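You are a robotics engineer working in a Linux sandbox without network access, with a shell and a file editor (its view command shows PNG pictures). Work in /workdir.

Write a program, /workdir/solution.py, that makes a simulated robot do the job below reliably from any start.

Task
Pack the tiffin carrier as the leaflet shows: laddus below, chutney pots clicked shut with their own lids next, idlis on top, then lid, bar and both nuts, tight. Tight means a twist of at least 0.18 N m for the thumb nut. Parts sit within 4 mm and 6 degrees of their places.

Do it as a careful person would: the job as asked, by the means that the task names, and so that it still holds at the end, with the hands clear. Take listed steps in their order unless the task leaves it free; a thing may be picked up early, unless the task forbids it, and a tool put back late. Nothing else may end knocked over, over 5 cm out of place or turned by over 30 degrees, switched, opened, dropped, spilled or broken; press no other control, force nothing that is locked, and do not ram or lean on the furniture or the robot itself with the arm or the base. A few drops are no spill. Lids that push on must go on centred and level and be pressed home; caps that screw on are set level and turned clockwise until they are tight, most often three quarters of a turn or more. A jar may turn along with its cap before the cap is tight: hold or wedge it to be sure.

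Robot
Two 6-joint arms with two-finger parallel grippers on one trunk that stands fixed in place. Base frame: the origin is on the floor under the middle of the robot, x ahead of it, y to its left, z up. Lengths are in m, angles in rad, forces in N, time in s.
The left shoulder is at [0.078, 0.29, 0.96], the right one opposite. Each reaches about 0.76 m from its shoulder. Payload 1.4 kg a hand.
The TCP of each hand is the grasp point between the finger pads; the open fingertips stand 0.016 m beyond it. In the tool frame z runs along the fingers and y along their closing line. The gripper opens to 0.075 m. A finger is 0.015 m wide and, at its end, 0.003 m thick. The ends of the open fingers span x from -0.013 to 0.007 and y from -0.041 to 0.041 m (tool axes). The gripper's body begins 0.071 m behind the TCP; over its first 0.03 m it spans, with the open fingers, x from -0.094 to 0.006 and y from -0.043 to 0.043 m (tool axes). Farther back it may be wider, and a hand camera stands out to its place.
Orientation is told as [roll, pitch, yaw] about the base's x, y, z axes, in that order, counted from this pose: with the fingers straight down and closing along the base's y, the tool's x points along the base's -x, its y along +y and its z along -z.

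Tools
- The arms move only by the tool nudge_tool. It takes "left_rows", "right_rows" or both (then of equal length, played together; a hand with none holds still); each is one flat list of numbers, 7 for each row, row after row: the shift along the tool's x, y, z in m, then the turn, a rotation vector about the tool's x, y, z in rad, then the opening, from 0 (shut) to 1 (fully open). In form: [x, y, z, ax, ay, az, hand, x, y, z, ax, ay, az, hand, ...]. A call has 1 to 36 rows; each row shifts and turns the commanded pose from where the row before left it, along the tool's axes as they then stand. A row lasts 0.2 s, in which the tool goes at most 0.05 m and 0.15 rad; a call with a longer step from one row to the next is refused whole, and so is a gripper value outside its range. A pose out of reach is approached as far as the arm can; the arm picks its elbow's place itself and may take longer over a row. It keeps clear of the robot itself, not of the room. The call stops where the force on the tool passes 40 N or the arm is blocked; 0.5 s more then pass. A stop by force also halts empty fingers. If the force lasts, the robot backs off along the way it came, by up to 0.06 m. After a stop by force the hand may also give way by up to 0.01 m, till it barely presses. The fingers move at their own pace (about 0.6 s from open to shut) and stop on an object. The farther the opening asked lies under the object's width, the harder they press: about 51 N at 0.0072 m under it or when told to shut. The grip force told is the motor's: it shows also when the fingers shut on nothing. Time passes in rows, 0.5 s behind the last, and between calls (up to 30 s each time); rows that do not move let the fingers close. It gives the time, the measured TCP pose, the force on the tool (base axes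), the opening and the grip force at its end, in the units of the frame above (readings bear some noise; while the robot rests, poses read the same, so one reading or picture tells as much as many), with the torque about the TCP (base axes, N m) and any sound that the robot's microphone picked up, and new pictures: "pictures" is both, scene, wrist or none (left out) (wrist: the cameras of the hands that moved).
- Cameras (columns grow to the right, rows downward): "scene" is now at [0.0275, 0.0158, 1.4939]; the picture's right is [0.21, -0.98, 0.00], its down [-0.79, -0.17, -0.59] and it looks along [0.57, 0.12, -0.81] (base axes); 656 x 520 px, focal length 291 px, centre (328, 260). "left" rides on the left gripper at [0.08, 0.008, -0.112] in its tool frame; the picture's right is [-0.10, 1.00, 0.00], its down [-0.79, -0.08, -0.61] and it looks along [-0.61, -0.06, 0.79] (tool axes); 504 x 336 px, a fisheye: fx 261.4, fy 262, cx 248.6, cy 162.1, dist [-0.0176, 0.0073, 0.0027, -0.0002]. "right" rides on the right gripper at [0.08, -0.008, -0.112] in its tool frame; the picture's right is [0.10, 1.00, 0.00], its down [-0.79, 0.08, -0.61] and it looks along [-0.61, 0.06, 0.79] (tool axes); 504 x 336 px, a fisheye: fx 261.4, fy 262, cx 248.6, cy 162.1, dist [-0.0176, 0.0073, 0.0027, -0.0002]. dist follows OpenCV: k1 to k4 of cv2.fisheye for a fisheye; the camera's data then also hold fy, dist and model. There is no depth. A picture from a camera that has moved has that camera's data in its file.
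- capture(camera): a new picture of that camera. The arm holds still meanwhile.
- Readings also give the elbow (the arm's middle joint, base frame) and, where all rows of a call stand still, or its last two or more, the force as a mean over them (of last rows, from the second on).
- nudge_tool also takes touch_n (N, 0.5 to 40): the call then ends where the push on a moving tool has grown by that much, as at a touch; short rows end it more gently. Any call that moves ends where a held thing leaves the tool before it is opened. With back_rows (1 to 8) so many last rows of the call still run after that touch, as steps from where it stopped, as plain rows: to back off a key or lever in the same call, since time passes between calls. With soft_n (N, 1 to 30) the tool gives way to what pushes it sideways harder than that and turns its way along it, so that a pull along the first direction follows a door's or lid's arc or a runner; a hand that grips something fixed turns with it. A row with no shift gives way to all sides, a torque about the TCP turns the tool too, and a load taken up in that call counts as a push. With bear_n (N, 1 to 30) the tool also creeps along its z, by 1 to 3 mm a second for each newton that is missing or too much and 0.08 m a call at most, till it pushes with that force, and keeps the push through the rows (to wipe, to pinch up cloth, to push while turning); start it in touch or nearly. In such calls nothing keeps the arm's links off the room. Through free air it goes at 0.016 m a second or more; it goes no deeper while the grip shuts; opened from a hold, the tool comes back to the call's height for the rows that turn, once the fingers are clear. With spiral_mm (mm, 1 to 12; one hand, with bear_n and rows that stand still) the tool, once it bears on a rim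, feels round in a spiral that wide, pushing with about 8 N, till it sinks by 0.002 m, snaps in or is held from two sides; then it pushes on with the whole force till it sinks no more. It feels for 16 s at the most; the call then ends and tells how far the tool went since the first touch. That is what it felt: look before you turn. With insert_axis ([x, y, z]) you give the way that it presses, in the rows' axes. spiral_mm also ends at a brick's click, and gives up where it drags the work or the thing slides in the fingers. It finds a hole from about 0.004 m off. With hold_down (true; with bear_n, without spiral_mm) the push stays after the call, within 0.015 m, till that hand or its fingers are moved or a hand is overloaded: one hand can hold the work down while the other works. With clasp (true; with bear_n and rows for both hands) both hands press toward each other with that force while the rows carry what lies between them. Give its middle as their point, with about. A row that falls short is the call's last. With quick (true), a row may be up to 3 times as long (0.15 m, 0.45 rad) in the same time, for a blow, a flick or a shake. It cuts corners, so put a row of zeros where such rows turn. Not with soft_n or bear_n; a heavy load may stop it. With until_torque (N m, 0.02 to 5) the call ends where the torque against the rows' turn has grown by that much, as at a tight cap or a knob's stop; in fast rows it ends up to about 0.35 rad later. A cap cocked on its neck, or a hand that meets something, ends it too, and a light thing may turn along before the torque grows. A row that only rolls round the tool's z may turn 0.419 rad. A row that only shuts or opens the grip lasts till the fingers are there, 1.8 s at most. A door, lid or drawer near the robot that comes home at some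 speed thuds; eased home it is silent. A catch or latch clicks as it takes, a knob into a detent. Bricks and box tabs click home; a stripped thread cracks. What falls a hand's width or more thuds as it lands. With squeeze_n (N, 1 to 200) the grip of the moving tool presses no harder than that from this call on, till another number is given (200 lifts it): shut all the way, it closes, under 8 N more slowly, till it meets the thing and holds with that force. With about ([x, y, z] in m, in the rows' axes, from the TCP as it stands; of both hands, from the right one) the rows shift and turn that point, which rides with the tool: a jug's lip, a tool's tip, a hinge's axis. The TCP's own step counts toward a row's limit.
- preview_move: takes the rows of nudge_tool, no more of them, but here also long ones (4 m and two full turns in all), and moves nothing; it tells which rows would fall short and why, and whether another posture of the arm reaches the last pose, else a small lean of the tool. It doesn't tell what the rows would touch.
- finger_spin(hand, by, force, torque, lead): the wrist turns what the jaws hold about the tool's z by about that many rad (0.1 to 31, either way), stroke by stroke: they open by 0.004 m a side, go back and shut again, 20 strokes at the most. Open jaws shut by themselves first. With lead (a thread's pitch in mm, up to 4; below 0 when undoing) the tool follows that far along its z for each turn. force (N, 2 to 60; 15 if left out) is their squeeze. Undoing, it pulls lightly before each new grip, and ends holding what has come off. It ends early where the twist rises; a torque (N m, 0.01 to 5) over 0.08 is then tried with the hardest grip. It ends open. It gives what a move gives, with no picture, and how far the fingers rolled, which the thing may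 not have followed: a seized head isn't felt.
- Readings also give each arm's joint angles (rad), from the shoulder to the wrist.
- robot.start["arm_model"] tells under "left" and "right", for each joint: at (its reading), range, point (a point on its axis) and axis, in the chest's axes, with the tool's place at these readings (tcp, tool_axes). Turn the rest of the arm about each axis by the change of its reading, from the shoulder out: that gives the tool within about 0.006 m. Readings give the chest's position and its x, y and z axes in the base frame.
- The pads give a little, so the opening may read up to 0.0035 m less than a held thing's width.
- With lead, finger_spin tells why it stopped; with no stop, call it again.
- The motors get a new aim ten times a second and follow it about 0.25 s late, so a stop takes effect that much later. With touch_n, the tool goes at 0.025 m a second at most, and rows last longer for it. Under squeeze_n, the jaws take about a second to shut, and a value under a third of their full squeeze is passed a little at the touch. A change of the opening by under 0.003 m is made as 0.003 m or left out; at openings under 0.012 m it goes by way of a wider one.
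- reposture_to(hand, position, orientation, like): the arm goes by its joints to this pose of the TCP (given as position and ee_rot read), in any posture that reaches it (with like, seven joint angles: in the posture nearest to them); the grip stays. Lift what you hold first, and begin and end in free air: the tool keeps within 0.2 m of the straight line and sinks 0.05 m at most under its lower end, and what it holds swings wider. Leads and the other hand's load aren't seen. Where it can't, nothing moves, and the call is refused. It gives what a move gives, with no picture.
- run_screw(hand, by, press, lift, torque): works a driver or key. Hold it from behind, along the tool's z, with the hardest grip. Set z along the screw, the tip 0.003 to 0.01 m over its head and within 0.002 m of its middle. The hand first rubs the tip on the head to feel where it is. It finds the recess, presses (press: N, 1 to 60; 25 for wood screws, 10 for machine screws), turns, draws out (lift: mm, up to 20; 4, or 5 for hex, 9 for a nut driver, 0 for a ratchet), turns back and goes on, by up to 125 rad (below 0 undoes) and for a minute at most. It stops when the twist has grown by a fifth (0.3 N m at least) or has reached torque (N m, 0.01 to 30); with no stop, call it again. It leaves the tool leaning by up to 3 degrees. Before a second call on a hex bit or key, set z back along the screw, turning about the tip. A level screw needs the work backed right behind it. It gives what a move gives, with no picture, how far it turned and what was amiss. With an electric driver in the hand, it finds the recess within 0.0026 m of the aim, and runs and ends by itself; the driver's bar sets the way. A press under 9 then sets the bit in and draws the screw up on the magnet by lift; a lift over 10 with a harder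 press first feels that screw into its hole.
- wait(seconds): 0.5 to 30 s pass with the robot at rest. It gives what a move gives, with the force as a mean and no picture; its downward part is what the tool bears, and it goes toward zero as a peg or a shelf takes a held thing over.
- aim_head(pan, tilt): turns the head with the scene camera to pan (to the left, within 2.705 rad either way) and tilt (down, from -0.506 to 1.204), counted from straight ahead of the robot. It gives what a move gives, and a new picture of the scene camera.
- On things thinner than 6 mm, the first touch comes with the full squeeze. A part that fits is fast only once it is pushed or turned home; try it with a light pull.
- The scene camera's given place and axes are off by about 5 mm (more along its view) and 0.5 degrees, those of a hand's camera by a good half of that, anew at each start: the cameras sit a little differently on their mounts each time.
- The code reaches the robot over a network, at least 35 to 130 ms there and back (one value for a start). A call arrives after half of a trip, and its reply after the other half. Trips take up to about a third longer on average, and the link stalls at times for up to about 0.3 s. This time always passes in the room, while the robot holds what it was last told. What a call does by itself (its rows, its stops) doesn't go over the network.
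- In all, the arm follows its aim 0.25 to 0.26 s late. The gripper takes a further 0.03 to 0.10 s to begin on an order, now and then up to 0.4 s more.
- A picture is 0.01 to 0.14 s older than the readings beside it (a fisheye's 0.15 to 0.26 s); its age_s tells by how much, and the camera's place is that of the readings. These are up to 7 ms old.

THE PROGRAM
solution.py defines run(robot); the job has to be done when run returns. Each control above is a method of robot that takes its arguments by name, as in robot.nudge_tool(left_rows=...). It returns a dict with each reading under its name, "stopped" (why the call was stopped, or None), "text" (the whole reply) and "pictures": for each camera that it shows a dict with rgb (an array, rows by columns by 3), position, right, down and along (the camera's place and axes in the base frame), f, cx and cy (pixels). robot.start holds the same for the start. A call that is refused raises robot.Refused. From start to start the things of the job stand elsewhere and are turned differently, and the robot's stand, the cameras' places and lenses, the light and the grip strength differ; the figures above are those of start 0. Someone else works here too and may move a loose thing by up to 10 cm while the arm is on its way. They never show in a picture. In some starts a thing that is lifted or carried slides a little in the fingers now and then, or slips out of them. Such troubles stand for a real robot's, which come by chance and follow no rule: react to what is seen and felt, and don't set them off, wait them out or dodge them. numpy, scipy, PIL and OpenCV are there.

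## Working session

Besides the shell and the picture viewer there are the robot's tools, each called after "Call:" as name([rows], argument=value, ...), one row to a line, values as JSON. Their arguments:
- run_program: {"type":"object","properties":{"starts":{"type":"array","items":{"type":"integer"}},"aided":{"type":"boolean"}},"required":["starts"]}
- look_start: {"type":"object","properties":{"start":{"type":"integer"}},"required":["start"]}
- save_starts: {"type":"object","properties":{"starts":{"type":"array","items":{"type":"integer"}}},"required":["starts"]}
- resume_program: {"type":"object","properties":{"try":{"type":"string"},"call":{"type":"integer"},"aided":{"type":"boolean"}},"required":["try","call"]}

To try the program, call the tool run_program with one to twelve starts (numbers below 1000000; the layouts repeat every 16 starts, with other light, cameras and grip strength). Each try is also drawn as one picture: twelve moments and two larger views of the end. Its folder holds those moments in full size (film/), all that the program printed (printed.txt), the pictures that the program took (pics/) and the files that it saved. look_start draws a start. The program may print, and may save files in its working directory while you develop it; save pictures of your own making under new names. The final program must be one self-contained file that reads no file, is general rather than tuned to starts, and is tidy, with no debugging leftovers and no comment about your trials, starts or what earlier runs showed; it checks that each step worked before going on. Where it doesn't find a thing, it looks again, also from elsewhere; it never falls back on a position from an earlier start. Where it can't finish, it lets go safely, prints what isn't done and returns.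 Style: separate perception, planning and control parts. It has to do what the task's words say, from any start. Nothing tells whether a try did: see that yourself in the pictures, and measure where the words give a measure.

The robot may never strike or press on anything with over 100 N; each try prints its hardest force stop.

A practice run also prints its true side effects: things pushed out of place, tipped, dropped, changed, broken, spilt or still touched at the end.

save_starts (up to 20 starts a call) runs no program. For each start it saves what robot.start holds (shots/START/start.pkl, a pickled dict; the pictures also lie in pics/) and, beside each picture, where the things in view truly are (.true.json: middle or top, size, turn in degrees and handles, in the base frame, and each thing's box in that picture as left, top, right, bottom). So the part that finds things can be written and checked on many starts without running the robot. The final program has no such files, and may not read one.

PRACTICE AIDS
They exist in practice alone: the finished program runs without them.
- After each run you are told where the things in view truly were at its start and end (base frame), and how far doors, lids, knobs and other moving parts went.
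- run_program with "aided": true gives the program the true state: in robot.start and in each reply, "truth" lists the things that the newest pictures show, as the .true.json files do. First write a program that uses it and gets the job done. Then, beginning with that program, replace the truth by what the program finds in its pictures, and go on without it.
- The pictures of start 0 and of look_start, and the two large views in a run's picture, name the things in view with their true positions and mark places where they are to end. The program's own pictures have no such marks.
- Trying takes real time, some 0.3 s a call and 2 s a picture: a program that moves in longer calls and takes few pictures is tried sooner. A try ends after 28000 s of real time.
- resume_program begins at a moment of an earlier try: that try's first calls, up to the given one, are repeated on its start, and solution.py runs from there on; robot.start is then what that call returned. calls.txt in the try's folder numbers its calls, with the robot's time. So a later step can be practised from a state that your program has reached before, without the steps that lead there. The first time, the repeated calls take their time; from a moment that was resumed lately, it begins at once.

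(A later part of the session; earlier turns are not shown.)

```bash
cd /workdir; cat src/c_parts.py src/f_plan.py
```

```text
# =====================================================================================
# The parts. Each has its origin in the middle of its underside and its x along the
# line of the rods. An outline is a list of edges: points, directions along the edge,
# outward directions, and the shade in which the part stands out from what lies behind.
# Its bulk is a list of upright cans: x, y, inner radius, outer radius, bottom, top.
# =====================================================================================

TABLE_Z = 0.74
TRAY_HALF_X, TRAY_HALF_Y, TRAY_RIM, TRAY_FLOOR = 0.160, 0.155, 0.0146, 0.004
ROD_X, ROD_R, TIP_R, ROD_TOP, THREAD_START = 0.0685, 0.0029, 0.0027, 0.181, 0.161
PLATE_R, PLATE_H, LUG_X, LUG_Y = 0.0603, 0.0088, 0.079, 0.012
TIN_R, TIN_H, TIN_WALL, TIN_FLOOR, TIN_FOOT, DIVIDER_H = 0.0586, 0.0477, 0.002, 0.006, 0.003, 0.017
EAR_R, HOLE_R, EAR_H, TIN_EAR_Z, LID_EAR_Z = 0.0088, 0.0035, 0.003, 0.044, 0.0063
LID_R, LID_EDGE, KNOB_R, KNOB_TOP = 0.0587, 0.0041, 0.0169, 0.0185
LADDU_R, LADDU_CUP = 0.0168, 0.002
IDLI_R, IDLI_H = 0.0192, 0.023
POT_R, POT_FOOT, POT_H, SEAT_X, SEAT_R, SEAT_H = 0.0214, 0.0209, 0.0267, 0.027, 0.024, 0.009
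CAP_R, CAP_H, CAP_SKIRT = 0.0247, 0.0096, 0.004
BAR_X, BAR_Y, BAR_TOP, BAR_HOLE_R = 0.0788, 0.0104, 0.0145, 0.0036
HANDLE_X, HANDLE_R, HANDLE_Z, STAY_X = 0.021, 0.007, 0.048, 0.024
NUT_R, NUT_H, BORE_R, COLLAR_R, COLLAR_H = 0.01265, 0.018, 0.0032, 0.009, 0.0049
NUT_SLIDE, NUT_TRAVEL, PITCH = 0.008, 0.006, 0.001     # a nut slides onto its rod, then is screwed down
TIN_STEP, FOOD_RING = 0.045, 0.0323
TILTS = np.arange(0.0, 0.95, 0.1)       # how far the fingers may lean away from the arm


def ring(centre, radius, shade, count, arc=(0.0, 2 * np.pi), out=1):
    a = arc[0] + (arc[1] - arc[0]) * (np.arange(count) + 0.5) / count
    return centre + radius * heading(a), heading(a + np.pi / 2), out * heading(a), shade


def line(a, b, out, shade, count):
    a, b = np.asarray(a, float), np.asarray(b, float)
    t = (np.arange(count)[:, None] + 0.5) / count
    return a + t * (b - a), np.tile(unit(b - a), (count, 1)), np.tile(unit(out), (count, 1)), shade


def cylinder_sides(eye, a, b, radius, shade, count):
    """The two straight edges of a cylinder's silhouette."""
    axis = unit(b - a)
    toward = eye - a - axis * ((eye - a) @ axis)
    cosine = min(radius / np.linalg.norm(toward), 1.0)
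    outs = [cosine * unit(toward) + s * np.sqrt(1 - cosine ** 2) * np.cross(axis, unit(toward)) for s in (1, -1)]
    return [line(a + radius * out, b + radius * out, out, shade, count) for out in outs]


def rounded(eye, radius, height, shade, count, arc=np.pi):
    """Silhouette of a ball, or of a disc with a round edge, up to an angle either side of its top."""
    centre = EZ * height / 2
    view = unit(eye - centre)
    side = unit(np.cross(EZ + 0.001 * EX, view))
    a = arc * (2 * np.arange(count)[:, None] + 1 - count) / count
    out = np.cos(a) * np.cross(view, side) + np.sin(a) * side
    for _ in range(3):
        points = centre + (radius - height / 2) * unit(out * [1, 1, 0]) + height / 2 * out
        rays = unit(eye - points)
        out = unit(out - rays * (out * rays).sum(1, keepdims=True))
    return points, np.cross(rays, out), out, shade


def ear_edges(z):
    edges = []
    for a in (0.0, np.pi):
        centre = ROD_X * heading(a) + EZ * z
        edges += [ring(centre, EAR_R, "shiny", 18, (a - 2.2, a + 2.2)), ring(centre, HOLE_R, "shiny", 10, out=-1)]
    return edges


def rim_edges(radius, z):
    return [ring(EZ * z, radius, "steel", 36, (a + 0.2, a + np.pi - 0.2)) for a in (0.0, np.pi)]


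def pinches(c, inset, lowest=0.002):
    """Hand poses (rows of coordinates) with the pads on a point, this far from the fingers' ends."""
    T = hand_pose(c) @ pose(p=[0.4 * inset - 0.0005, 0, inset - FINGERTIP[0, 2]])
    T[:, 2, 3] += np.maximum(lowest - carried(T, np.c_[FINGERTIP, [0, 0]])[..., 2].min(1), 0)
    return T


def upright_pinches(z, inset, lowest=0.002, rolls=(0.0,)):
    return pinches(grid([0], [0], [z], rolls, -TILTS, [0]), inset, lowest)


class Part:
    name = ""
    period = None       # turn after which the part looks the same; None if it is round
    radius = 0.0
    height = 0.0
    face = 0.0          # height at which it shows as a patch of its colour
    colour = "grey"
    weight = 0.0
    width = 0.0         # between the fingers
    squeeze = FULL_SQUEEZE
    spare = 0.014       # by how much the fingers stand wider on their way to it
    release = 0.0045    # and when they leave it
    hole = None         # height at which it first meets the rods, if it goes on them
    catch = 0.0015      # how far off a rod may be and still slip in
    sight = 0.004       # from how far above the rods' tips it is aimed
    drops = (0.0,)      # heights over its place from which it may be let go
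    play = 0.004        # how far from its place it may be seen

    def __repr__(self):
        return self.name

    def turns(self):
        """The turns after which it looks the same."""
        return np.array([flat_pose(0, 0, 0, a) for a in np.arange(0, 2 * np.pi - 0.01, self.period or np.pi / 12)])

    def holds(self):
        """Poses of a hand that holds it, but for those turns."""
        raise NotImplementedError

    def fittings(self):
        """Further cans that a hand must keep off."""
        return []

    def outline(self, eye):
        raise NotImplementedError

    def cans(self):
        return [(0, 0, 0, self.radius, 0, self.height)]


class Tray(Part):
    name, period, radius, height, colour = "tray", np.pi, TRAY_HALF_X, TRAY_RIM, "purple"

    def outline(self, eye):
        x, y, z, c = TRAY_HALF_X, TRAY_HALF_Y, TRAY_RIM, 0.025
        return ([line((s * x, c - y, z), (s * x, y - c, z), s * EX, "purple", 24) for s in (1, -1)]
                + [line((c - x, s * y, z), (x - c, s * y, z), s * EY, "purple", 24) for s in (1, -1)])

    def cans(self):
        return []


class Frame(Part):
    name, period, radius, height, face = "frame", np.pi, PLATE_R, PLATE_H, PLATE_H
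    width, spare, release, weight = 2 * ROD_R, 0.024, 0.016, 4.6

    def fittings(self):
        return [(s * ROD_X, 0, 0, ROD_R + 0.004, 0, ROD_TOP + 0.002) for s in (1, -1)]

    def holds(self):
        return pinches(grid([ROD_X], [0], [0.145], [0], -TILTS[1::2], np.arange(24) * np.pi / 12), 0.010)

    def outline(self, eye):
        edges = [ring(EZ * PLATE_H, PLATE_R, "steel", 30, (a + 0.3, a + np.pi - 0.3)) for a in (0.0, np.pi)]
        for s in (1, -1):
            near, end, foot = (np.array([s * x, 0, PLATE_H]) for x in (PLATE_R + 0.003, LUG_X, ROD_X))
            edges.append(line(end - 0.009 * EY, end + 0.009 * EY, s * EX, "steel", 5))
            edges += [line(near + t * LUG_Y * EY, end + t * LUG_Y * EY, t * EY, "steel", 5) for t in (1, -1)]
            thread, tip = (foot + EZ * (z - PLATE_H) for z in (THREAD_START, ROD_TOP))
            edges += cylinder_sides(eye, thread + 0.002 * EZ, tip - 0.002 * EZ, ROD_R, "steel", 8)
            edges.append(ring(tip, 0.7 * ROD_R, "steel", 3, bearing(foot - eye) + np.array([-0.6, 0.6])))
        return edges

    def cans(self):
        return ([(0, 0, 0, PLATE_R, 0, PLATE_H)]
                + [(s * ROD_X, 0, 0, r, 0, z) for s in (1, -1) for r, z in ((LUG_Y, PLATE_H), (ROD_R, ROD_TOP))])


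class StackedFrame(Frame):
    """The frame under the full stack, where the tips of its rods are all that counts."""

    radius = ROD_R

    def outline(self, eye):
        edges = []
        for tip in grid([-ROD_X, ROD_X], [0], [ROD_TOP]):
            edges.append(ring(tip, TIP_R, "shiny", 8, bearing(tip - eye) + np.array([-1.4, 1.4])))
            edges += cylinder_sides(eye, tip - 0.008 * EZ, tip - 0.001 * EZ, ROD_R, "shiny", 6)
        return edges


class Tin(Part):
    name, period, radius, height, face = "tin", np.pi, TIN_R, TIN_H, TIN_H
    width, spare, release, weight, hole = 0.004, 0.022, 0.008, 0.8, TIN_EAR_Z - EAR_H

    def holds(self):
        a, side, tilt = grid(np.radians(np.arange(60, 121, 10)), [1, -1], TILTS).T
        wall = (TIN_R - TIN_WALL) * heading(a) + EZ * (TIN_H - 0.014)
        return pinches(np.c_[wall, 0 * a, -tilt, a + side * np.pi / 2], 0.006)

    def outline(self, eye):
        return rim_edges(TIN_R, TIN_H) + ear_edges(TIN_EAR_Z)

    def cans(self):
        return ([(0, 0, TIN_R - TIN_WALL, TIN_R, 0, TIN_H), (0, 0, 0, TIN_R, 0, TIN_FLOOR)]
                + [(s * ROD_X, 0, HOLE_R, EAR_R, TIN_EAR_Z - EAR_H, TIN_EAR_Z) for s in (1, -1)])


class DividedTin(Tin):
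    name = "divided tin"

    def fittings(self):
        return [(*xy, 0, 0.0015, 0, DIVIDER_H) for t in np.linspace(-0.054, 0.054, 28) for xy in ((t, 0), (0, t))]


class PotTin(Tin):
    name = "pot tin"


class Lid(Part):
    name, period, radius, height, face = "lid", np.pi, LID_R, KNOB_TOP, LID_EDGE
    width, release, weight, hole = 2 * KNOB_R, 0.010, 0.5, LID_EAR_Z - EAR_H

    def holds(self):
        return pinches(grid([0], [0], [0.013], [0], -TILTS, np.arange(12) * np.pi / 12), 0.003, 0.0085)

    def outline(self, eye):
        return rim_edges(LID_R, LID_EDGE) + ear_edges(LID_EAR_Z)

    def cans(self):
        return ([(0, 0, 0, LID_R, 0, LID_EDGE), (0, 0, 0, KNOB_R, 0, KNOB_TOP)]
                + [(s * ROD_X, 0, HOLE_R, EAR_R, LID_EAR_Z - EAR_H, LID_EAR_Z) for s in (1, -1)])


class Laddu(Part):
    name, radius, height, face, colour = "laddu", LADDU_R, 2 * LADDU_R, LADDU_R, "orange"
    width, squeeze, drops, play = 2 * LADDU_R, SOFT_SQUEEZE, (0.001, 0.004), 0.007

    def holds(self):
        return upright_pinches(LADDU_R, 0.003, rolls=(-0.1, 0.0, 0.1))

    def outline(self, eye):
        return [rounded(eye, LADDU_R, 2 * LADDU_R, "orange", 32)]

    def cans(self):
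        return [(0, 0, 0, LADDU_R * r, 0, LADDU_R * (1 + h)) for r, h in ((1, 0.4), (0.85, 0.75), (0.55, 1))]


class Idli(Part):
    name, radius, height, face, colour = "idli", IDLI_R, IDLI_H, IDLI_H / 2, "white"
    width, squeeze, drops, play = 2 * IDLI_R, SOFT_SQUEEZE, (0.005, 0.008), 0.007

    def holds(self):
        return upright_pinches(IDLI_H / 2, 0.003, rolls=(-0.14, 0.0, 0.14))

    def outline(self, eye):
        return [rounded(eye, IDLI_R, IDLI_H, "pale", 30, 2.3)]

    def cans(self):
        return [(0, 0, 0, IDLI_R, 0, 0.7 * IDLI_H), (0, 0, 0, 0.75 * IDLI_R, 0, IDLI_H)]


class Pot(Part):
    radius, height, face = POT_R, POT_H, POT_H / 2
    width, squeeze, spare = 2 * POT_R, LIGHT_SQUEEZE, 0.012

    def __init__(self, colour):
        self.name, self.colour = colour + " pot", colour

    def holds(self):
        return upright_pinches(POT_H - 0.008, 0.005)

    def outline(self, eye):
        a = bearing(eye)
        return [ring(EZ * POT_H, POT_R, self.colour, 32, (a + 1.1, a + 2 * np.pi - 1.1)),
                ring(EZ * 0.0, POT_FOOT, self.colour, 12, (a - 1.35, a + 1.35))]


class Cap(Part):
    radius, height, face = CAP_R, CAP_H, CAP_H / 2
    width, squeeze, spare = 2 * CAP_R, LIGHT_SQUEEZE, 0.011

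    def __init__(self, colour):
        self.name, self.colour = colour + " pot lid", colour

    def holds(self):
        return upright_pinches(0.005, 0.003, 0.0015)

    def outline(self, eye):
        a = bearing(eye)
        return [ring(EZ * CAP_H, CAP_R, self.colour, 28, (a + 1.2, a + 2 * np.pi - 1.2)),
                ring(EZ * 0.0, CAP_R, self.colour, 18, (a - 1.3, a + 1.3))]


class Bar(Part):
    name, period, radius, height, face = "bar", np.pi, BAR_Y, BAR_TOP, BAR_TOP
    width, release, weight, hole = 0.052, 0.010, 0.5, 0.0

    def holds(self):
        return pinches(grid([0], [0], [HANDLE_Z - 0.004], [0], -TILTS, [np.pi / 2]), 0.008)

    def outline(self, eye):
        x, y, z = BAR_X, BAR_Y, BAR_TOP
        edges = [line((-x, s * y, z), (x, s * y, z), s * EY, "steel", 24) for s in (1, -1)]
        edges += [line((s * x, -y, z), (s * x, y, z), s * EX, "steel", 8) for s in (1, -1)]
        edges += [ring(np.array([s * ROD_X, 0, z]), BAR_HOLE_R, "dark", 10) for s in (1, -1)]
        ends = [np.array([s * 0.8 * HANDLE_X, 0, HANDLE_Z]) for s in (1, -1)]
        return edges + cylinder_sides(eye, *ends, HANDLE_R, "dark", 8)

    def cans(self):
        return ([(x, 0, 0, BAR_Y, 0, BAR_TOP) for x in np.linspace(-ROD_X, ROD_X, 9)]
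                + [(x, 0, 0, HANDLE_R, HANDLE_Z - HANDLE_R, HANDLE_Z + HANDLE_R) for x in np.linspace(-0.018, 0.018, 5)])


class Nut(Part):
    name, radius, height, face, colour = "nut", NUT_R, NUT_H, NUT_H / 2, "black"
    width, release, hole, catch, sight = 2 * NUT_R, 0.012, 0.0, 0.001, 0.015

    def holds(self):
        return pinches(grid([0], [0], [0.011], [0], [-0.4, -0.5, -0.6, -0.7], [0]), 0.003, 0.006)

    @staticmethod
    def turning_holds():
        """At these leans the wrist stays about over the nut while the hand turns round it."""
        return pinches(grid([0], [0], [0.011], [0], [-0.25, -0.35, -0.15, -0.5, -0.6, -0.7, -0.8], [0]), 0.003, 0.006)

    def outline(self, eye):
        a, across = bearing(eye), np.linspace(-0.9, 0.9, 18) * NUT_R
        depths = [np.sqrt(np.maximum(r ** 2 - across ** 2, 0)) for r in (NUT_R, COLLAR_R)]
        collar = (depths[1] > 0.003) & (depths[0] - depths[1] < COLLAR_H * np.hypot(*eye[:2]) / eye[2])
        r, z = np.where(collar, [[COLLAR_R], [0.0]], [[NUT_R], [COLLAR_H]])[..., None]
        out = heading(a + np.arcsin(across / r[:, 0]))
        return [ring(EZ * NUT_H, NUT_R, "steel", 18, (a + 1.9, a + 2 * np.pi - 1.9)), ring(EZ * NUT_H, BORE_R, "dark", 10),
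                (r * out + z * EZ, np.cross(EZ, out), out, "dark")]

    def cans(self):
        return [(0, 0, 0, COLLAR_R, 0, COLLAR_H), (0, 0, 0, NUT_R, COLLAR_H, NUT_H)]


# =====================================================================================
# Planning: room for the hand, ways between poses, viewpoints, and how to hold things.
# A hand pose is planned as x, y, z, roll, pitch, yaw (see hand_pose).
# =====================================================================================

AMPLE_ROOM = 0.03
HOVER = 0.035           # a hand stops this far above a thing to look at it
ARM_LENGTH = 0.3        # weighs a turn of the hand against a shift
EASY_REACH, STROKE_STEP = 0.48, 0.05
TRUNK_FRONT, TRUNK_TOP = 0.10, 1.0
SIDE_ROOM = {"left": 0.25, "right": 0.10}   # how far past the outer edge of the trays an arm may swing
BACK_ROOM = 0.07                            # and how far past their far edge


def spheres_round(cans):
    """Small spheres along the lower and upper edges of cans."""
    rings = [ring(np.array([x, y, z]), r - 0.002, "", max(6, int(r / 0.0016)))[0]
             for x, y, _, r, bottom, top in cans for z in {bottom + 0.002, max(top - 0.002, bottom + 0.002)}]
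    points = np.vstack(rings)
    return np.c_[points, np.full(len(points), 0.002)]


def distance_to_cans(spheres, cans):
    """Least gap between each set of spheres and the cans, which count as standing on the table."""
    flat = np.float32(spheres.reshape(-1, 4))
    gaps = np.full(len(flat), AMPLE_ROOM, np.float32)
< truncated lines 349-402 >
...f.base, self.offset @ by, self.lift, self.cost)

    def above(self, height):
        return self.pose @ pose(p=EZ * height)


class Planner:
    def __init__(self, world):
        self.world = world
        self.unknown_top = TABLE_Z + ROD_TOP     # things not found yet may stand this high
        self.dice = np.random.default_rng(0)

    def load(self, hand):
        """Spheres round what the hand holds, in its tool frame."""
        held = [thing for thing in self.world.things if thing.holder == hand]
        return np.vstack([np.zeros((0, 4))] + [carried(t.pose, spheres_round(t.part.cans())) for t in held])

    def obstacles(self, hand, without=()):
        world = self.world
        without = [*without] + [thing for thing in world.things if thing.holder == hand]
        cans = [world.cans(without)] + [placed_cans(thing.part.fittings(), thing.pose) for thing in world.things
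                                        if thing.packed and thing not in without]
        x, y = np.linspace(-1, 1, 21) * (TRAY_HALF_X - 0.006), np.linspace(-1, 1, 21) * (TRAY_HALF_Y - 0.006)
        rim = np.vstack([grid(x, y[[0, -1]], [0]), grid(x[[0, -1]], y, [0])])
        for tray in world.all(Tray):
            cans.append(np.c_[apply(tray.pose, rim)[:, :2], np.tile([0, 0.008, 0, TABLE_Z + TRAY_RIM - 0.004], (len(rim), 1))])
        cans.append([[*arm.kin.shoulder[:2], 0, 0.055, 0, 1.05] for arm in world.arms.values()])
        return np.vstack(cans)

    def room(self, hand, T, opening, cans, load=np.zeros((0, 4))):
        """For each of a stack of hand poses: the least gap to anything, and the joints' slack."""
        arm = self.world.arms[hand]
        q = arm.solve(T)
        slack, gaps = arm.kin.slack(q), np.full(T.shape[:-2], -AMPLE_ROOM)
        reached = slack > -0.2
        own = carried(T[reached], np.vstack([hand_spheres(opening), load]))
        links = arm.link_spheres(q[reached])
        lowest = (own[..., 2] - own[..., 3]).min(-1)
        over_table = lowest - self.unknown_top
        over_table = np.where((self.unknown_top > TABLE_Z) | (over_table < 0), over_table, 3 * over_table)
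        trunk = (np.maximum(own[..., 0] - TRUNK_FRONT, own[..., 2] - TRUNK_TOP) - own[..., 3]).min(-1)
        whole = np.concatenate([own[:, ::6], own[:, -len(load) - 12:], links], 1)
        gaps[reached] = np.min([distance_to_cans(own, cans), distance_to_cans(links[:, 9:], cans), over_table, trunk,
                                self.inside_bounds(whole), self.from_other_arm(hand, whole)], 0)
        return gaps, slack

    def inside_bounds(self, spheres):
        trays = np.array([tray.pose[:2, 3] for tray in self.world.all(Tray)])
        if len(trays) < 2:
            return np.full(len(spheres), AMPLE_ROOM)
        x, y, z, r = np.moveaxis(spheres, -1, 0)
        left = trays[:, 1].max() + TRAY_HALF_Y + SIDE_ROOM["left"] - y
        right = y - (trays[:, 1].min() - TRAY_HALF_Y - SIDE_ROOM["right"])
        back = trays[:, 0].max() + TRAY_HALF_X + BACK_ROOM - x
        return (np.minimum(np.minimum(left, right), back) - r).min(-1) + 0.02

    def from_other_arm(self, hand, spheres):
        other = self.world.arms[other_hand(hand)].spheres()
        other = np.vstack([other[:-30:5], other[-30:]])
        gaps = np.full(len(spheres), AMPLE_ROOM)
        near = np.flatnonzero(np.abs(spheres[..., 1, None] - np.percentile(other[:, 1], [0, 50, 100])).min((1, 2)) < 0.14)
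        for chunk in np.array_split(near, len(near) // 200 + 1):
            part = spheres[chunk]
            squares = ((part[..., :3] ** 2).sum(-1)[..., None] + (other[:, :3] ** 2).sum(-1)
                       - 2 * part[..., :3] @ other[:, :3].T)
            gaps[chunk] = (np.sqrt(np.abs(squares)) - part[..., 3:] - other[:, 3]).min((1, 2), initial=1.0) - 0.01
        return gaps

    def route(self, hand, goal, opening):
        """Corners of a clear way from where the hand is to the goal; a load is kept about level."""
        ends = np.array([hand_coordinates(self.world.arms[hand].tool()), hand_coordinates(goal)])
        cans, load = self.obstacles(hand), self.load(hand)
        end_gaps, end_slack = self.room(hand, hand_pose(ends), opening, cans, load)
        if end_slack[1] < -0.02:
            raise Setback(f"the {hand} hand cannot reach that far")
        end_slack = np.maximum(end_slack, -0.05)

        def fault(ways, parts):
            poses = subdivided(ways, parts)
            gaps, slack = self.room(hand, hand_pose(poses), opening, cans, load)
            away = [np.linalg.norm(poses[..., :3] - end[:3], axis=-1) for end in ends]
            wanted = np.minimum(np.minimum(*(g - 0.002 + 0.2 * d for g, d in zip(end_gaps, away))), 0.018)
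            return np.maximum((wanted - gaps).max(-1), 0) + 0.4 * np.maximum(min(0.06, *end_slack) - 0.005 - slack.min(-1), 0)

        if fault(ends[None], 30)[0] == 0:
            return ends
        middle = ends + [[0.15], [-0.15]] * (ends[1] - ends[0]) + [0, 0, 0.03, 0, 0, 0]
        spread = np.tile([0.06, 0.05, 0.05, 0.0, 0.05 if len(load) else 0.2, 0.3], (2, 1))
        best, least = None, np.inf
        for round_ in range(9):
            corners = middle + spread * self.dice.normal(size=(50, 2, 6)) * self.dice.uniform(0.2, 1.2, (50, 1, 1))
            ways = np.concatenate([np.tile(ends[:1], (50, 1, 1)), corners, np.tile(ends[1:], (50, 1, 1))], 1)
            faults = fault(ways, 10)
            costs = 40 * faults + path_length(ways).sum(-1)
            order = np.argsort(costs)
            if costs[order[0]] < least:
                best, least, left_over = ways[order[0]], costs[order[0]], faults[order[0]]
            if left_over == 0 and round_ >= 1:
                break
            middle, spread = (best[1:3] + corners[order[:5]].mean(0)) / 2, spread * 0.85
        if left_over > 0.008:
            raise Setback(f"the {hand} hand finds no clear way")
        return best

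    def timed(self, hand, way, opening, pace):
        """One pose for each row: slow where there is little room and toward the ends."""
        dense = subdivided(way, 24)
        along = np.r_[0, np.cumsum(path_length(dense))]
        gaps = self.room(hand, hand_pose(dense), opening, self.obstacles(hand), self.load(hand))[0]
        limits = np.clip(gaps, min(0.006, pace), pace)
        limits = (limits + 0.4 * np.abs(along[:, None] - along)).min(1)
        marks = [0.0]
        while marks[-1] < along[-1]:
            ease = min(0.004 + 0.7 * marks[-1], 0.0012 + 0.55 * (along[-1] - marks[-1]))
            marks.append(min(marks[-1] + min(np.interp(marks[-1], along, limits), ease), along[-1]))
        return hand_pose(np.array([np.interp(marks[1:] or [0.0], along, column) for column in dense.T]).T)

    def poses_facing(self, hand, point, distances, opening, n=1200):
        """Hand poses with room round them, drawn at random, from which its camera looks toward a point."""
        arm, draw = self.world.arms[hand], self.dice.uniform
        outward = bearing(point - arm.kin.shoulder)
        R = (about(2, outward + draw(-0.4, 0.4, n)) @ about(1, -draw(-0.2, 0.6, n))
             @ about(0, draw(-0.25, 0.25, n)) @ about(2, draw(-1.3, 1.3, n)) @ FINGERS_DOWN)
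        rays = unit([-0.33, 0, 0.94]) * draw(*distances, (n, 1))
        T = np.tile(np.eye(4), (n, 1, 1))
        T[:, :3, :3] = R
        T[:, :3, 3] = point - (R @ (arm.mount()[:3, 3] + rays)[..., None])[..., 0]
        T = T[(arm.slack(T) > 0.1) & ((R @ unit(rays)[..., None])[:, 2, 0] < -0.35)]
        return T[self.room(hand, T, opening, self.obstacles(hand), self.load(hand))[0] > 0.025]

    def clearest(self, hand, T, things, opening):
        """Of a stack of hand poses, the one with room round it from which most of these things show."""
        world, arm = self.world, self.world.arms[hand]
        if len(T) == 0:
            return None
        gaps, slack = self.room(hand, T, opening, self.obstacles(hand), self.load(hand))
        held = [thing for thing in world.things if thing.holder == hand]
        standing = world.cans(held + [thing for thing in things if not thing.part.period])

        def shown(tool):
            camera, count = tool @ arm.mount(), 0
            spheres = carried(tool, hand_spheres(opening)[:-len(CAMERA_BOOM)])
            cans = np.vstack([standing] + [placed_cans(thing.part.cans(), tool @ thing.pose) for thing in held])
            for thing in things:
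                points = apply(thing.pose, joined(thing.part.outline(apply(inverse(thing.pose), camera[:3, 3])))[0])
                count += ((np.abs(unit(apply(inverse(camera), points))[:, :2]) < (0.75, 0.55)).all(1)
                          & ~screened(points, camera[:3, 3], spheres)
                          & ~hidden(points + 0.001 * EZ, camera[:3, 3], cans, -0.0007)).sum()
            return count

        return max(T[(gaps > 0.012) & (slack > 0.05)], key=shown, default=None)

    def viewpoints(self, hand, point, distances, count, opening=MAX_OPENING):
        """Hand poses, as unlike each other as may be, from which its camera has a point in plain view."""
        arm, T = self.world.arms[hand], self.poses_facing(hand, point, distances, opening)
        if len(T) == 0:
            return []
        q = arm.solve(T) * [2, 2, 2, 1.5, 1.5, 0.7]
        chosen = [np.linalg.norm(q - np.median(q, 0), axis=1).argmin()]
        while len(chosen) < count:
            chosen.append(np.linalg.norm(q[:, None] - q[chosen], axis=2).min(1).argmax())
        tour = chosen[:1]
        while set(chosen) - set(tour):
            tour.append(min(set(chosen) - set(tour), key=lambda i: np.linalg.norm(q[i] - q[tour[-1]])))
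        return list(T[tour])

    def ease(self, hand, T, opening, cans, lift, lean=0.1):
        """How well poses suit the hand, as a gap in m: room round it, and reach there and lifted, where it may lean."""
        arm = self.world.arms[hand]
        raised = T.copy()
        raised[..., 2, 3] += lift
        q = arm.solve(T)
        ease = 0.1 * np.minimum(arm.kin.slack(q), arm.slack(raised) + 0.02 + lean) - 0.001
        fit = ease > 0
        ease[fit] = np.minimum(ease[fit], self.room(hand, T[fit], opening, cans)[0])
        ease[~fit] -= 0.01
        awkward = 0.0003 * np.nan_to_num(4 * q[..., 4] ** 2 + q[..., 5] ** 2) + 0.014 * (1 + T[..., 2, 2])
        return np.minimum(ease, 0.009 + 0.1 * ease) - awkward * np.clip(ease / 0.01, 0.2, 1.0)

    def goal_ease(self, hand, part, goal, holds, without=()):
        """Ease of each hold at a goal, for each turn of the part."""
        T = goal.pose @ part.turns()[:, None] @ holds
        cans, lean = self.obstacles(hand, without), 0.0 if part.hole is not None else 0.1
        return self.ease(hand, T, part.width + part.release, cans, goal.lift, lean) - goal.cost

    def best_hold(self, hand, things, goals):
        """The ease, the thing and the hold (in its frame) that suit the hand best for one of the goals."""
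        part, choices = things[0].part, []
        holds, turns = part.holds(), part.turns()
        at_goal = np.max([self.goal_ease(hand, part, goal, holds, things).max(0) for goal in goals], 0)
        for thing in things:
            at_start = self.ease(hand, thing.pose @ turns[:, None] @ holds, thing.opening, self.obstacles(hand, [thing]), HOVER)
            ease = -0.003 * np.logaddexp(-at_start.max(0) / 0.003, -at_goal / 0.003)
            best = ease.argmax()
            choices.append((ease[best], thing, turns[at_start[:, best].argmax()] @ holds[best]))
        return max(choices, key=lambda choice: choice[0])

    def best_push(self, hand, top, without):
        """The pose of the shut hand that has its fingertips' corner on a point, to push it down."""
        T = hand_pose(grid([top[0]], [top[1]], [top[2]], [0], [-0.2, -0.3, -0.4], np.arange(24) * np.pi / 12))
        T = T @ pose(p=-FINGERTIP[0])
        return T[self.ease(hand, T, 0.0, self.obstacles(hand, without), HOVER).argmax()]

    def holds_round(self, hand, nut, opening):
        """For each lean of the hand: its holds on a nut, turned step by step, and at which of them it has room."""
        place, cans = nut.pose[:3, 3], self.obstacles(hand, [nut])
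        outward = bearing(place - self.world.arms[hand].kin.shoulder)
        turns = np.array([flat_pose(*place, outward + yaw) for yaw in np.arange(-1.7, 1.71, STROKE_STEP)])
        for hold in nut.part.turning_holds():
            gaps, slack = self.room(hand, turns @ hold, opening, cans)
            yield inverse(nut.pose) @ turns @ hold, (gaps > 0.002) & (slack > 0.12)

    def turning_hand(self, nut):
        """The right hand runs a nut down, unless it has to stretch for it more than the left."""
        stretch = {hand: np.hypot(*(nut.pose[:3, 3] - arm.kin.shoulder)[:2]) for hand, arm in self.world.arms.items()}
        return "left" if stretch["right"] > max(stretch["left"], EASY_REACH) else "right"

    def stroke(self, hand, nut, opening, most):
        """The hold from which a hand can turn a nut clockwise the farthest, and by what angle."""
        strokes = []
        for holds, fit in self.holds_round(hand, nut, opening):
            runs = ndimage.label(fit)[0]
            longest = np.flatnonzero(runs == np.bincount(runs, fit).argmax())
            steps = min(len(longest) - 1, round(most / STROKE_STEP)) * fit.any()
            strokes.append((holds[longest[(len(longest) + steps) // 2]], steps * STROKE_STEP))
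        hold, angle = max(strokes, key=lambda stroke: min(stroke[1], 2.5))
        if angle < 0.4:
            raise Setback(f"the {hand} hand has no room to turn the nut")
        return hold, angle

    def steadying_hold(self, hand, nut, opening, away_from):
        """The hold on a nut that leaves the most room over another place."""
        holds = np.vstack([holds[fit] for holds, fit in self.holds_round(hand, nut, opening)])
        if len(holds) == 0:
            raise Setback(f"the {hand} hand has no room to hold the nut")
        spheres = carried(nut.pose @ holds, hand_spheres(opening))
        room = (np.linalg.norm(spheres[..., :2] - away_from[:2], axis=-1) - spheres[..., 3]).min(-1)
        slack = self.world.arms[hand].slack(nut.pose @ holds)
        return holds[(np.minimum(room, 0.09) + 0.02 * np.minimum(slack, 0.35) - 0.01 * holds[:, 2, 2]).argmax()]

    def best_goal(self, hand, thing, goals):
        """The goal for a held thing, and its turn there, that suit the hand best. With a nut, the camera
        is to look away from the carrier, so that the rod's tip stands out against the table."""
        hold = inverse(thing.pose)
        ease = np.array([self.goal_ease(hand, thing.part, goal, hold[None])[:, 0] for goal in goals])
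        if isinstance(thing.part, Nut) and goals[0].base:
            outward = unit(goals[0].offset[:2, 3]) @ -(thing.part.turns() @ hold)[:, :2, 0].T
            ease += 0.008 * np.minimum(outward, 0.5)
        i, j = np.unravel_index(ease.argmax(), ease.shape)
        return goals[i].moved(thing.part.turns()[j])
```

```bash
cd /workdir; cat src/g_control.py
```

```text
# =====================================================================================
# Control. The joints are soft and stick: long moves lead each joint by its friction,
# and the last millimetre is made with short pulses.
# =====================================================================================

STIFFNESS = np.array([80.0, 80.0, 80.0, 10.0, 10.0, 10.0])
LAG = np.array([0.0, 0.0, 0.0, 0.08, 0.08, 0.08])
ROW_TIME, MOST_ROWS, ROW_DIGITS = 0.2, 36, 4
JOINT_SETS = grid(*[[0, 1]] * 6)[1:]


class Friction:
    """Learns for each joint how far its aim must lead it: a bias, and a band to either side."""

    def __init__(self, kin):
        self.kin = kin
        self.state = np.zeros((6, 2))
        self.doubt = np.tile(np.eye(2) * 0.005 ** 2, (6, 1, 1))
        self.stick = np.zeros((6, 3))       # what a pulse needs on top of that, by its direction

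    def band(self, q):
        torques = np.abs(self.kin.weight_torques(q))
        return np.array([0.008, 0.005, 0.010, 0.019, 0.019, 0.015]) + torques * [0, 0.0022, 0.001, 0.004, 0.004, 0]

    def lead(self, q, side):
        return self.state[:, 0] + side * (self.band(q) + self.state[:, 1])

    def pulse(self, q, step):
        side = np.sign(step)
        return self.lead(q, 1.1 * side) + side * self.stick[np.arange(6), side.astype(int)] + step / 0.9

    def learn_move(self, q, side, lead, travel):
        self.doubt += np.diag([(0.0003 + 0.002 * travel) ** 2, (0.0002 + 0.0015 * travel) ** 2])
        self.stick *= np.exp(-20 * travel)
        H = np.stack([np.ones(6), side], 1)
        spread = np.einsum("jab,jb->ja", self.doubt, H)
        gain = spread / ((spread * H).sum(1) + 0.002 ** 2)[:, None] * np.abs(side)[:, None]
        self.state += gain * np.clip(lead - self.lead(q, side), -0.008, 0.008)[:, None]
        self.doubt -= gain[:, :, None] * spread[:, None, :]

    def learn_pulse(self, step, moved):
        side = np.sign(step)
        short = side * (step - moved)
        short = np.where(side * moved < 0.4 * np.abs(step), np.maximum(short, 0.0025), short)
        index = np.arange(6), side.astype(int)
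        self.stick[index] = np.clip(self.stick[index] + 0.55 * np.abs(side) * np.clip(short, -0.006, 0.006), -0.012, 0.014)


class Tolerance:
    """How exactly a point that rides with the hand is to be placed."""

    def __init__(self, across, height, lean, yaw, down=-EZ):
        self.limits = np.array([across, across, height, lean, lean, yaw])
        self.weights = np.diag(1 / self.limits)
        self.weights[:2, 2] = down[:2] / across

    def along(self, down):
        """The same, for a point that will go on down at a slant."""
        return Tolerance(*self.limits[[0, 2, 3, 5]], down)

    def error(self, at, goal, point):
        shift = apply(goal, point) - apply(at, point)
        return self.weights @ np.r_[shift, turn_vector(goal[:3, :3] @ at[:3, :3].T)]

    def allows(self, at, goal, point):
        error = self.error(at, goal, point)
        return max(np.hypot(*error[:2]), *np.abs(error[2:])) < 1


class Hand:
    def __init__(self, robot, world, planner, name):
        self.robot, self.world, self.planner, self.name = robot, world, planner, name
        self.arm = world.arms[name]
        self.friction = Friction(self.arm.kin)
        self.aim = self.arm.q       # joint angles of the commanded pose
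        self.rounding = np.eye(4)   # by which the commanded pose differs from that of the aim
        self.in_step = False        # whether aim is known to be what the robot was told
        self.opening = MAX_OPENING  # as commanded
        self.squeeze = FULL_SQUEEZE
        self.reply = robot.start
        self.clicked = False        # whether a lid has been heard to snap shut
        self.way_out = None         # height to which the hand must rise before it goes anywhere else

    @property
    def at(self):
        return self.arm.tool()

    @property
    def width(self):
        return self.arm.opening

    @property
    def held(self):
        return next((thing for thing in self.world.things if thing.holder == self.name), None)

    # ---- calls ----

    def take_readings(self, reply, way=()):
        self.reply = reply
        self.clicked |= "snap" in reply["text"]
        for name, arm in self.world.arms.items():
            arm.read(reply, way if name == self.name else ())

    def synchronise(self):
        """Makes the commanded pose a known one: where the hand is."""
        T = self.arm.kin.tool(self.arm.q)
        c = [float(v) for v in hand_coordinates(T)]
        self.aim, self.rounding = self.arm.q, np.eye(4)
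        try:
            self.take_readings(self.robot.reposture_to(hand=self.name, position=c[:3], orientation=c[3:],
                                                       like=[float(v) for v in np.insert(self.arm.q, 2, 0.0)]))
            self.in_step = True
        except self.robot.Refused:
            self.in_step = False

    def send(self, aims, way=(), **options):
        """Plays joint aims, one a row. Raises a Setback if the robot stops short."""
        limits, rows, last, rounding = self.arm.kin.limits, [], self.aim, self.rounding
        for aim in np.clip(aims, limits[:, 0] + 0.003, limits[:, 1] - 0.003):
            distance, angle = gap(*self.arm.kin.tool(np.array([last, aim])))
            count = int(max(distance / 0.046, angle / 0.138)) + 1
            between = np.linspace(last, aim, count + 1)
            T = self.arm.kin.tool(between)
            for before, after, passed in zip(T, T[1:], between[1:]):
                row = np.round(move_of(inverse(before @ rounding) @ after), ROW_DIGITS)
                rounding = inverse(after) @ before @ rounding @ small_move(row)
                rows.append((row, passed, rounding))
            last = aim
        batches = np.array_split(np.arange(len(rows)), (len(rows) - 1) // MOST_ROWS + 1)
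        for batch in batches:
            flat = [float(v) for i in batch for v in (*rows[i][0], self.opening / MAX_OPENING)]
            try:
                reply = self.robot.nudge_tool(**{self.name + "_rows": flat}, **options)
            except self.robot.Refused as refusal:
                raise Setback(f"the {self.name} hand's move was refused: {refusal}")
            stopped = reply["stopped"] or ("commanded pose is now" in reply["text"] and "it fell short")
            self.take_readings(reply, way if batch is batches[-1] and not stopped else ())
            self.aim, self.rounding = rows[batch[-1]][1:]
            if stopped:
                self.aim, self.in_step = self.arm.q, False
                raise Stopped(f"the {self.name} hand was stopped: {stopped}")
            if self.has_lost_load():
                raise Setback(f"the {self.held} slipped out of the {self.name} hand")

    # ---- moves ----

    def exert(self, q, force, point):
        """Lead of the joints with which a point of the hand pushes with a force."""
        T, P, A = self.arm.kin.chain(q)
        lever = (T[..., :3, :3] @ point + T[..., :3, 3])[..., None, :] - P
        return (np.cross(lever, force) * A).sum(-1) / STIFFNESS

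    def bearing_load(self, q):
        """Lead of the joints that carries what the hand holds."""
        thing = self.held
        return self.exert(q, thing.part.weight * EZ, thing.pose[:3, 3]) if thing else 0 * q

    def relaxed(self, q):
        """The aim at which no joint strains against its friction."""
        return q + self.friction.lead(q, 0) + self.bearing_load(q)

    def joint_way(self, poses):
        """The readings that take the real hand through poses."""
        arm, way, flank = self.arm, [self.arm.q], self.arm.side
        for T in poses:
            flank = arm.side_after(flank, arm.solve(T, flank) - way[-1])
            way.append(arm.solve(T, flank))
            if arm.kin.slack(way[-1]) < -0.07:
                raise Setback(f"the {self.name} hand cannot reach that far")
        return np.array(way)

    def follow(self, poses, free=True):
        """Takes the real hand through poses, one a row; free says that it touches nothing."""
        self.follow_joints(self.joint_way(poses), free)

    def aims_along(self, way):
        """A smoothed way, the side toward which each joint moves on it, and the aims that lead along it."""
        way = np.vstack([way, way[-1], way[-1]])
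        way[1:-1] = (way[:-2] + 2 * way[1:-1] + way[2:]) / 4
        steps, sides = np.diff(way, axis=0), [np.zeros(6)]
        for before, step in zip([steps[0], *steps], steps):
            turning = (before * sides[-1] > 0.003) & (step * sides[-1] < 0)
            sides.append(np.clip(sides[-1] + np.where(turning, 0, step / 0.0015), -1, 1))
        way, sides = way[1:], np.array(sides[1:])
        return way, sides, way + self.friction.lead(way, sides) + self.bearing_load(way) + LAG * steps / ROW_TIME

    def follow_joints(self, way, free=True):
        before, (way, sides, aims) = self.arm.q, self.aims_along(way)
        steps = np.diff(way, axis=0, prepend=[before])
        self.send(np.vstack([aims, aims[-1], self.relaxed(way[-1])]), way[:-4])
        steady = (np.abs(sides[-7:].sum(0)) == len(sides[-7:])) & (np.abs(steps[-8:].sum(0)) > 0.006) & free
        self.friction.learn_move(self.arm.q, sides[-1] * steady, aims[-1] - self.bearing_load(way[-1]) - self.arm.q,
                                 min(np.linalg.norm(way[-1] - before), 1.0))

    def go(self, goal, pace=0.028):
        """Goes to a pose by a clear way."""
        if not self.in_step:
            self.synchronise()
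        opening = max(self.width, self.opening)
        way = self.planner.route(self.name, self.arm.within_reach(goal), opening)
        self.follow(self.planner.timed(self.name, way, opening, pace))

    def straight(self, goal, pace=0.012, free=True):
        way = np.array([hand_coordinates(self.at), hand_coordinates(self.arm.within_reach(goal))])
        self.follow(self.planner.timed(self.name, way, self.width, pace), free)

    def swing(self, point):
        """How a point of the hand moves with the shoulder's pitch."""
        T, P, A = self.arm.kin.chain(self.arm.q)
        return np.cross(A[1], apply(T, point) - P[1])

    def dip(self, depth, point):
        """Lowers a point of the hand by the shoulder alone, so that the other joints stay where they are."""
        steps = np.linspace(0, -depth / self.swing(point)[2], int(abs(depth) / 0.002) + 2)
        self.follow_joints(self.arm.q + steps[:, None] * np.eye(6)[1], False)

    def before_dip(self, goal, depth, point):
        """The pose from which a dip of this depth leads to a goal."""
        _, P, A = self.arm.kin.chain(self.arm.q)
        return turned_about(goal, P[1], A[1] * depth / self.swing(point)[2])

    def spin(self, angle, point, push=0.0, **options):
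        """Turns the hand about the upright through one of its points, pushing down; it stays strained."""
        start, steps = self.at, np.r_[0.3, np.ones(int(abs(angle) / 0.125)), 0.5, 0.2]
        poses = [turned_about(start, apply(start, point), EZ * angle * t) for t in np.cumsum(steps) / steps.sum()]
        way, _, aims = self.aims_along(self.joint_way(poses))
        self.send(aims + self.exert(way, -EZ * push, point), way[:-3], **options)

    def twist(self, point):
        """Clockwise torque of the motors about the upright through a point of the hand, their friction included."""
        lever = -self.at[:3, :3] @ point
        return self.reply[self.name + "_torque"][2] + np.cross(lever, self.reply[self.name + "_ft_force"])[2]

    def wind(self, point, step, count):
        """Turns clockwise about the upright through a point in small steps, and yields the twist after each."""
        start = self.at
        way = self.joint_way([turned_about(start, apply(start, point), -EZ * step * (i + 1)) for i in range(count)])
        for q in way[1:]:
            self.send([q + self.friction.lead(q, np.clip((q - way[0]) / 0.004, -1, 1))] * 2)
            yield self.twist(point)

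    def relax(self):
        if not self.in_step:
            self.synchronise()
        self.send([self.relaxed(self.arm.q)])

    def pulse(self, step):
        """Moves joints by a few mrad; those whose step is zero stay put."""
        before = self.arm.q
        aim = before + self.friction.pulse(before, step) + self.bearing_load(before)
        self.send([aim, aim, self.relaxed(before + step)])
        self.friction.learn_pulse(step, self.arm.q - before)

    def best_step(self, error, tolerance, point):
        """The pulse that leaves the least error, seeing that each joint that moves adds scatter."""
        arm = self.arm
        T, P, A = arm.kin.chain(arm.q)
        J = tolerance.weights @ np.vstack([np.cross(A, apply(T, point) - P).T, A.T])
        weights = (J ** 2).sum(0)
        Js = J * JOINT_SETS[:, None, :]
        steps = np.linalg.solve(Js.transpose(0, 2, 1) @ Js + np.diag(0.02 * weights), (error @ Js)[..., None])[..., 0]
        costs = (((error - steps @ J.T) ** 2).sum(1) + (weights * (0.0007 ** 2 * JOINT_SETS + (0.25 * steps) ** 2)).sum(1))
        step = np.clip(steps[costs.argmin()], -0.015, 0.015)
        return step + (arm.side_after(arm.side, np.sign(step)) - arm.side) * arm.errors[ArmModel.PLAY]

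    def settle(self, goal, tolerance, point=np.zeros(3), tries=12):
        """Corrects the pose till a point of the hand is within the tolerance."""
        goal, stick, stuck = self.arm.within_reach(goal), self.friction.stick.copy(), 0
        while True:
            error = tolerance.error(self.at, goal, point)
            if tolerance.allows(self.at, goal, point):
                return True
            if stuck == 2:
                self.friction.stick = stick
            if stuck == 2 or tries == 0:
                return False
            self.pulse(self.best_step(error, tolerance, point))
            left, tries = np.linalg.norm(tolerance.error(self.at, goal, point)), tries - 1
            stuck = stuck + 1 if left > max(0.8 * np.linalg.norm(error), 3) else 0

    def set_grip(self, opening, squeeze=FULL_SQUEEZE):
        if not self.in_step:
            self.synchronise()
        self.opening = float(np.clip(opening, 0.0, MAX_OPENING))
        options = {} if squeeze == self.squeeze else {"squeeze_n": squeeze}
        self.squeeze = squeeze
        self.send([self.aim] * 2, **options)

    def look(self, tries=1):
        picture = self.world.develop(self.name, self.robot.capture(camera=self.name)["pictures"][self.name])
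        self.world.observe(picture, tries)
        return picture

    # ---- holding ----

    def bringing(self, T):
        """The pose of the hand that brings what it holds to T."""
        return T @ inverse(self.held.pose)

    def has_lost_load(self):
        return bool(self.held) and self.width < 0.4 * self.held.part.width

    def grips(self, part):
        return max(part.width - 0.006, 0.4 * part.width) < self.width < part.width + 0.004

    def shut_on(self, thing, hold):
        """Shuts the fingers, which draws the thing to their middle."""
        self.set_grip(0.0, thing.part.squeeze)
        if not self.grips(thing.part):
            raise Setback(f"the {self.name} hand did not get hold of the {thing}")
        thing.home = thing.home if thing.packed else thing.pose
        thing.packed = isinstance(thing.part, Frame)
        self.world.hand_over(thing, self.name)
        thing.pose = shifted(thing.pose, -EY * (thing.pose @ hold)[1, 3])
        self.world.loosen([thing], np.array([0.0004, 0.001, 0.0004, 0.03, 0.015, 0.03]), self.at)

    def let_go(self):
        """Opens the fingers; where they are hemmed in, a little higher up, so that they do not wedge."""
        thing = self.held
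        opening = max(self.width, thing.part.width) + thing.part.release
        self.world.hand_over(thing, None)
        self.relax()
        for _ in range(4):
            self.set_grip(opening, self.squeeze)
            if self.width > opening - 0.0007:
                return
            self.set_grip(min(self.width - 0.001, opening - 0.003), self.squeeze)
            self.rise(0.004)

    def rise(self, height):
        self.straight(shifted(self.at, EZ * height))

    def come_out(self):
        """Rises from where the hand has reached into."""
        if not self.in_step:
            self.synchronise()
        if self.way_out is not None:
            if self.opening == 0 and self.width > 0.003 and not self.held:
                self.relax()
                self.set_grip(self.width + 0.012, self.squeeze)
            self.rise(max(self.way_out - self.at[2, 3], 0.003))
            self.way_out = None

    def press(self, force, point):
        """Pushes down with a point of the hand and eases off again."""
        q = self.arm.q
        leads = np.array([self.exert(q, -EZ * force * share, point) for share in (0.15, 0.3, 0.5, 0.7, 0.85, 1, 1, 1, 0.6, 0.3, 0)])
        self.send(self.relaxed(q) + leads)
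```

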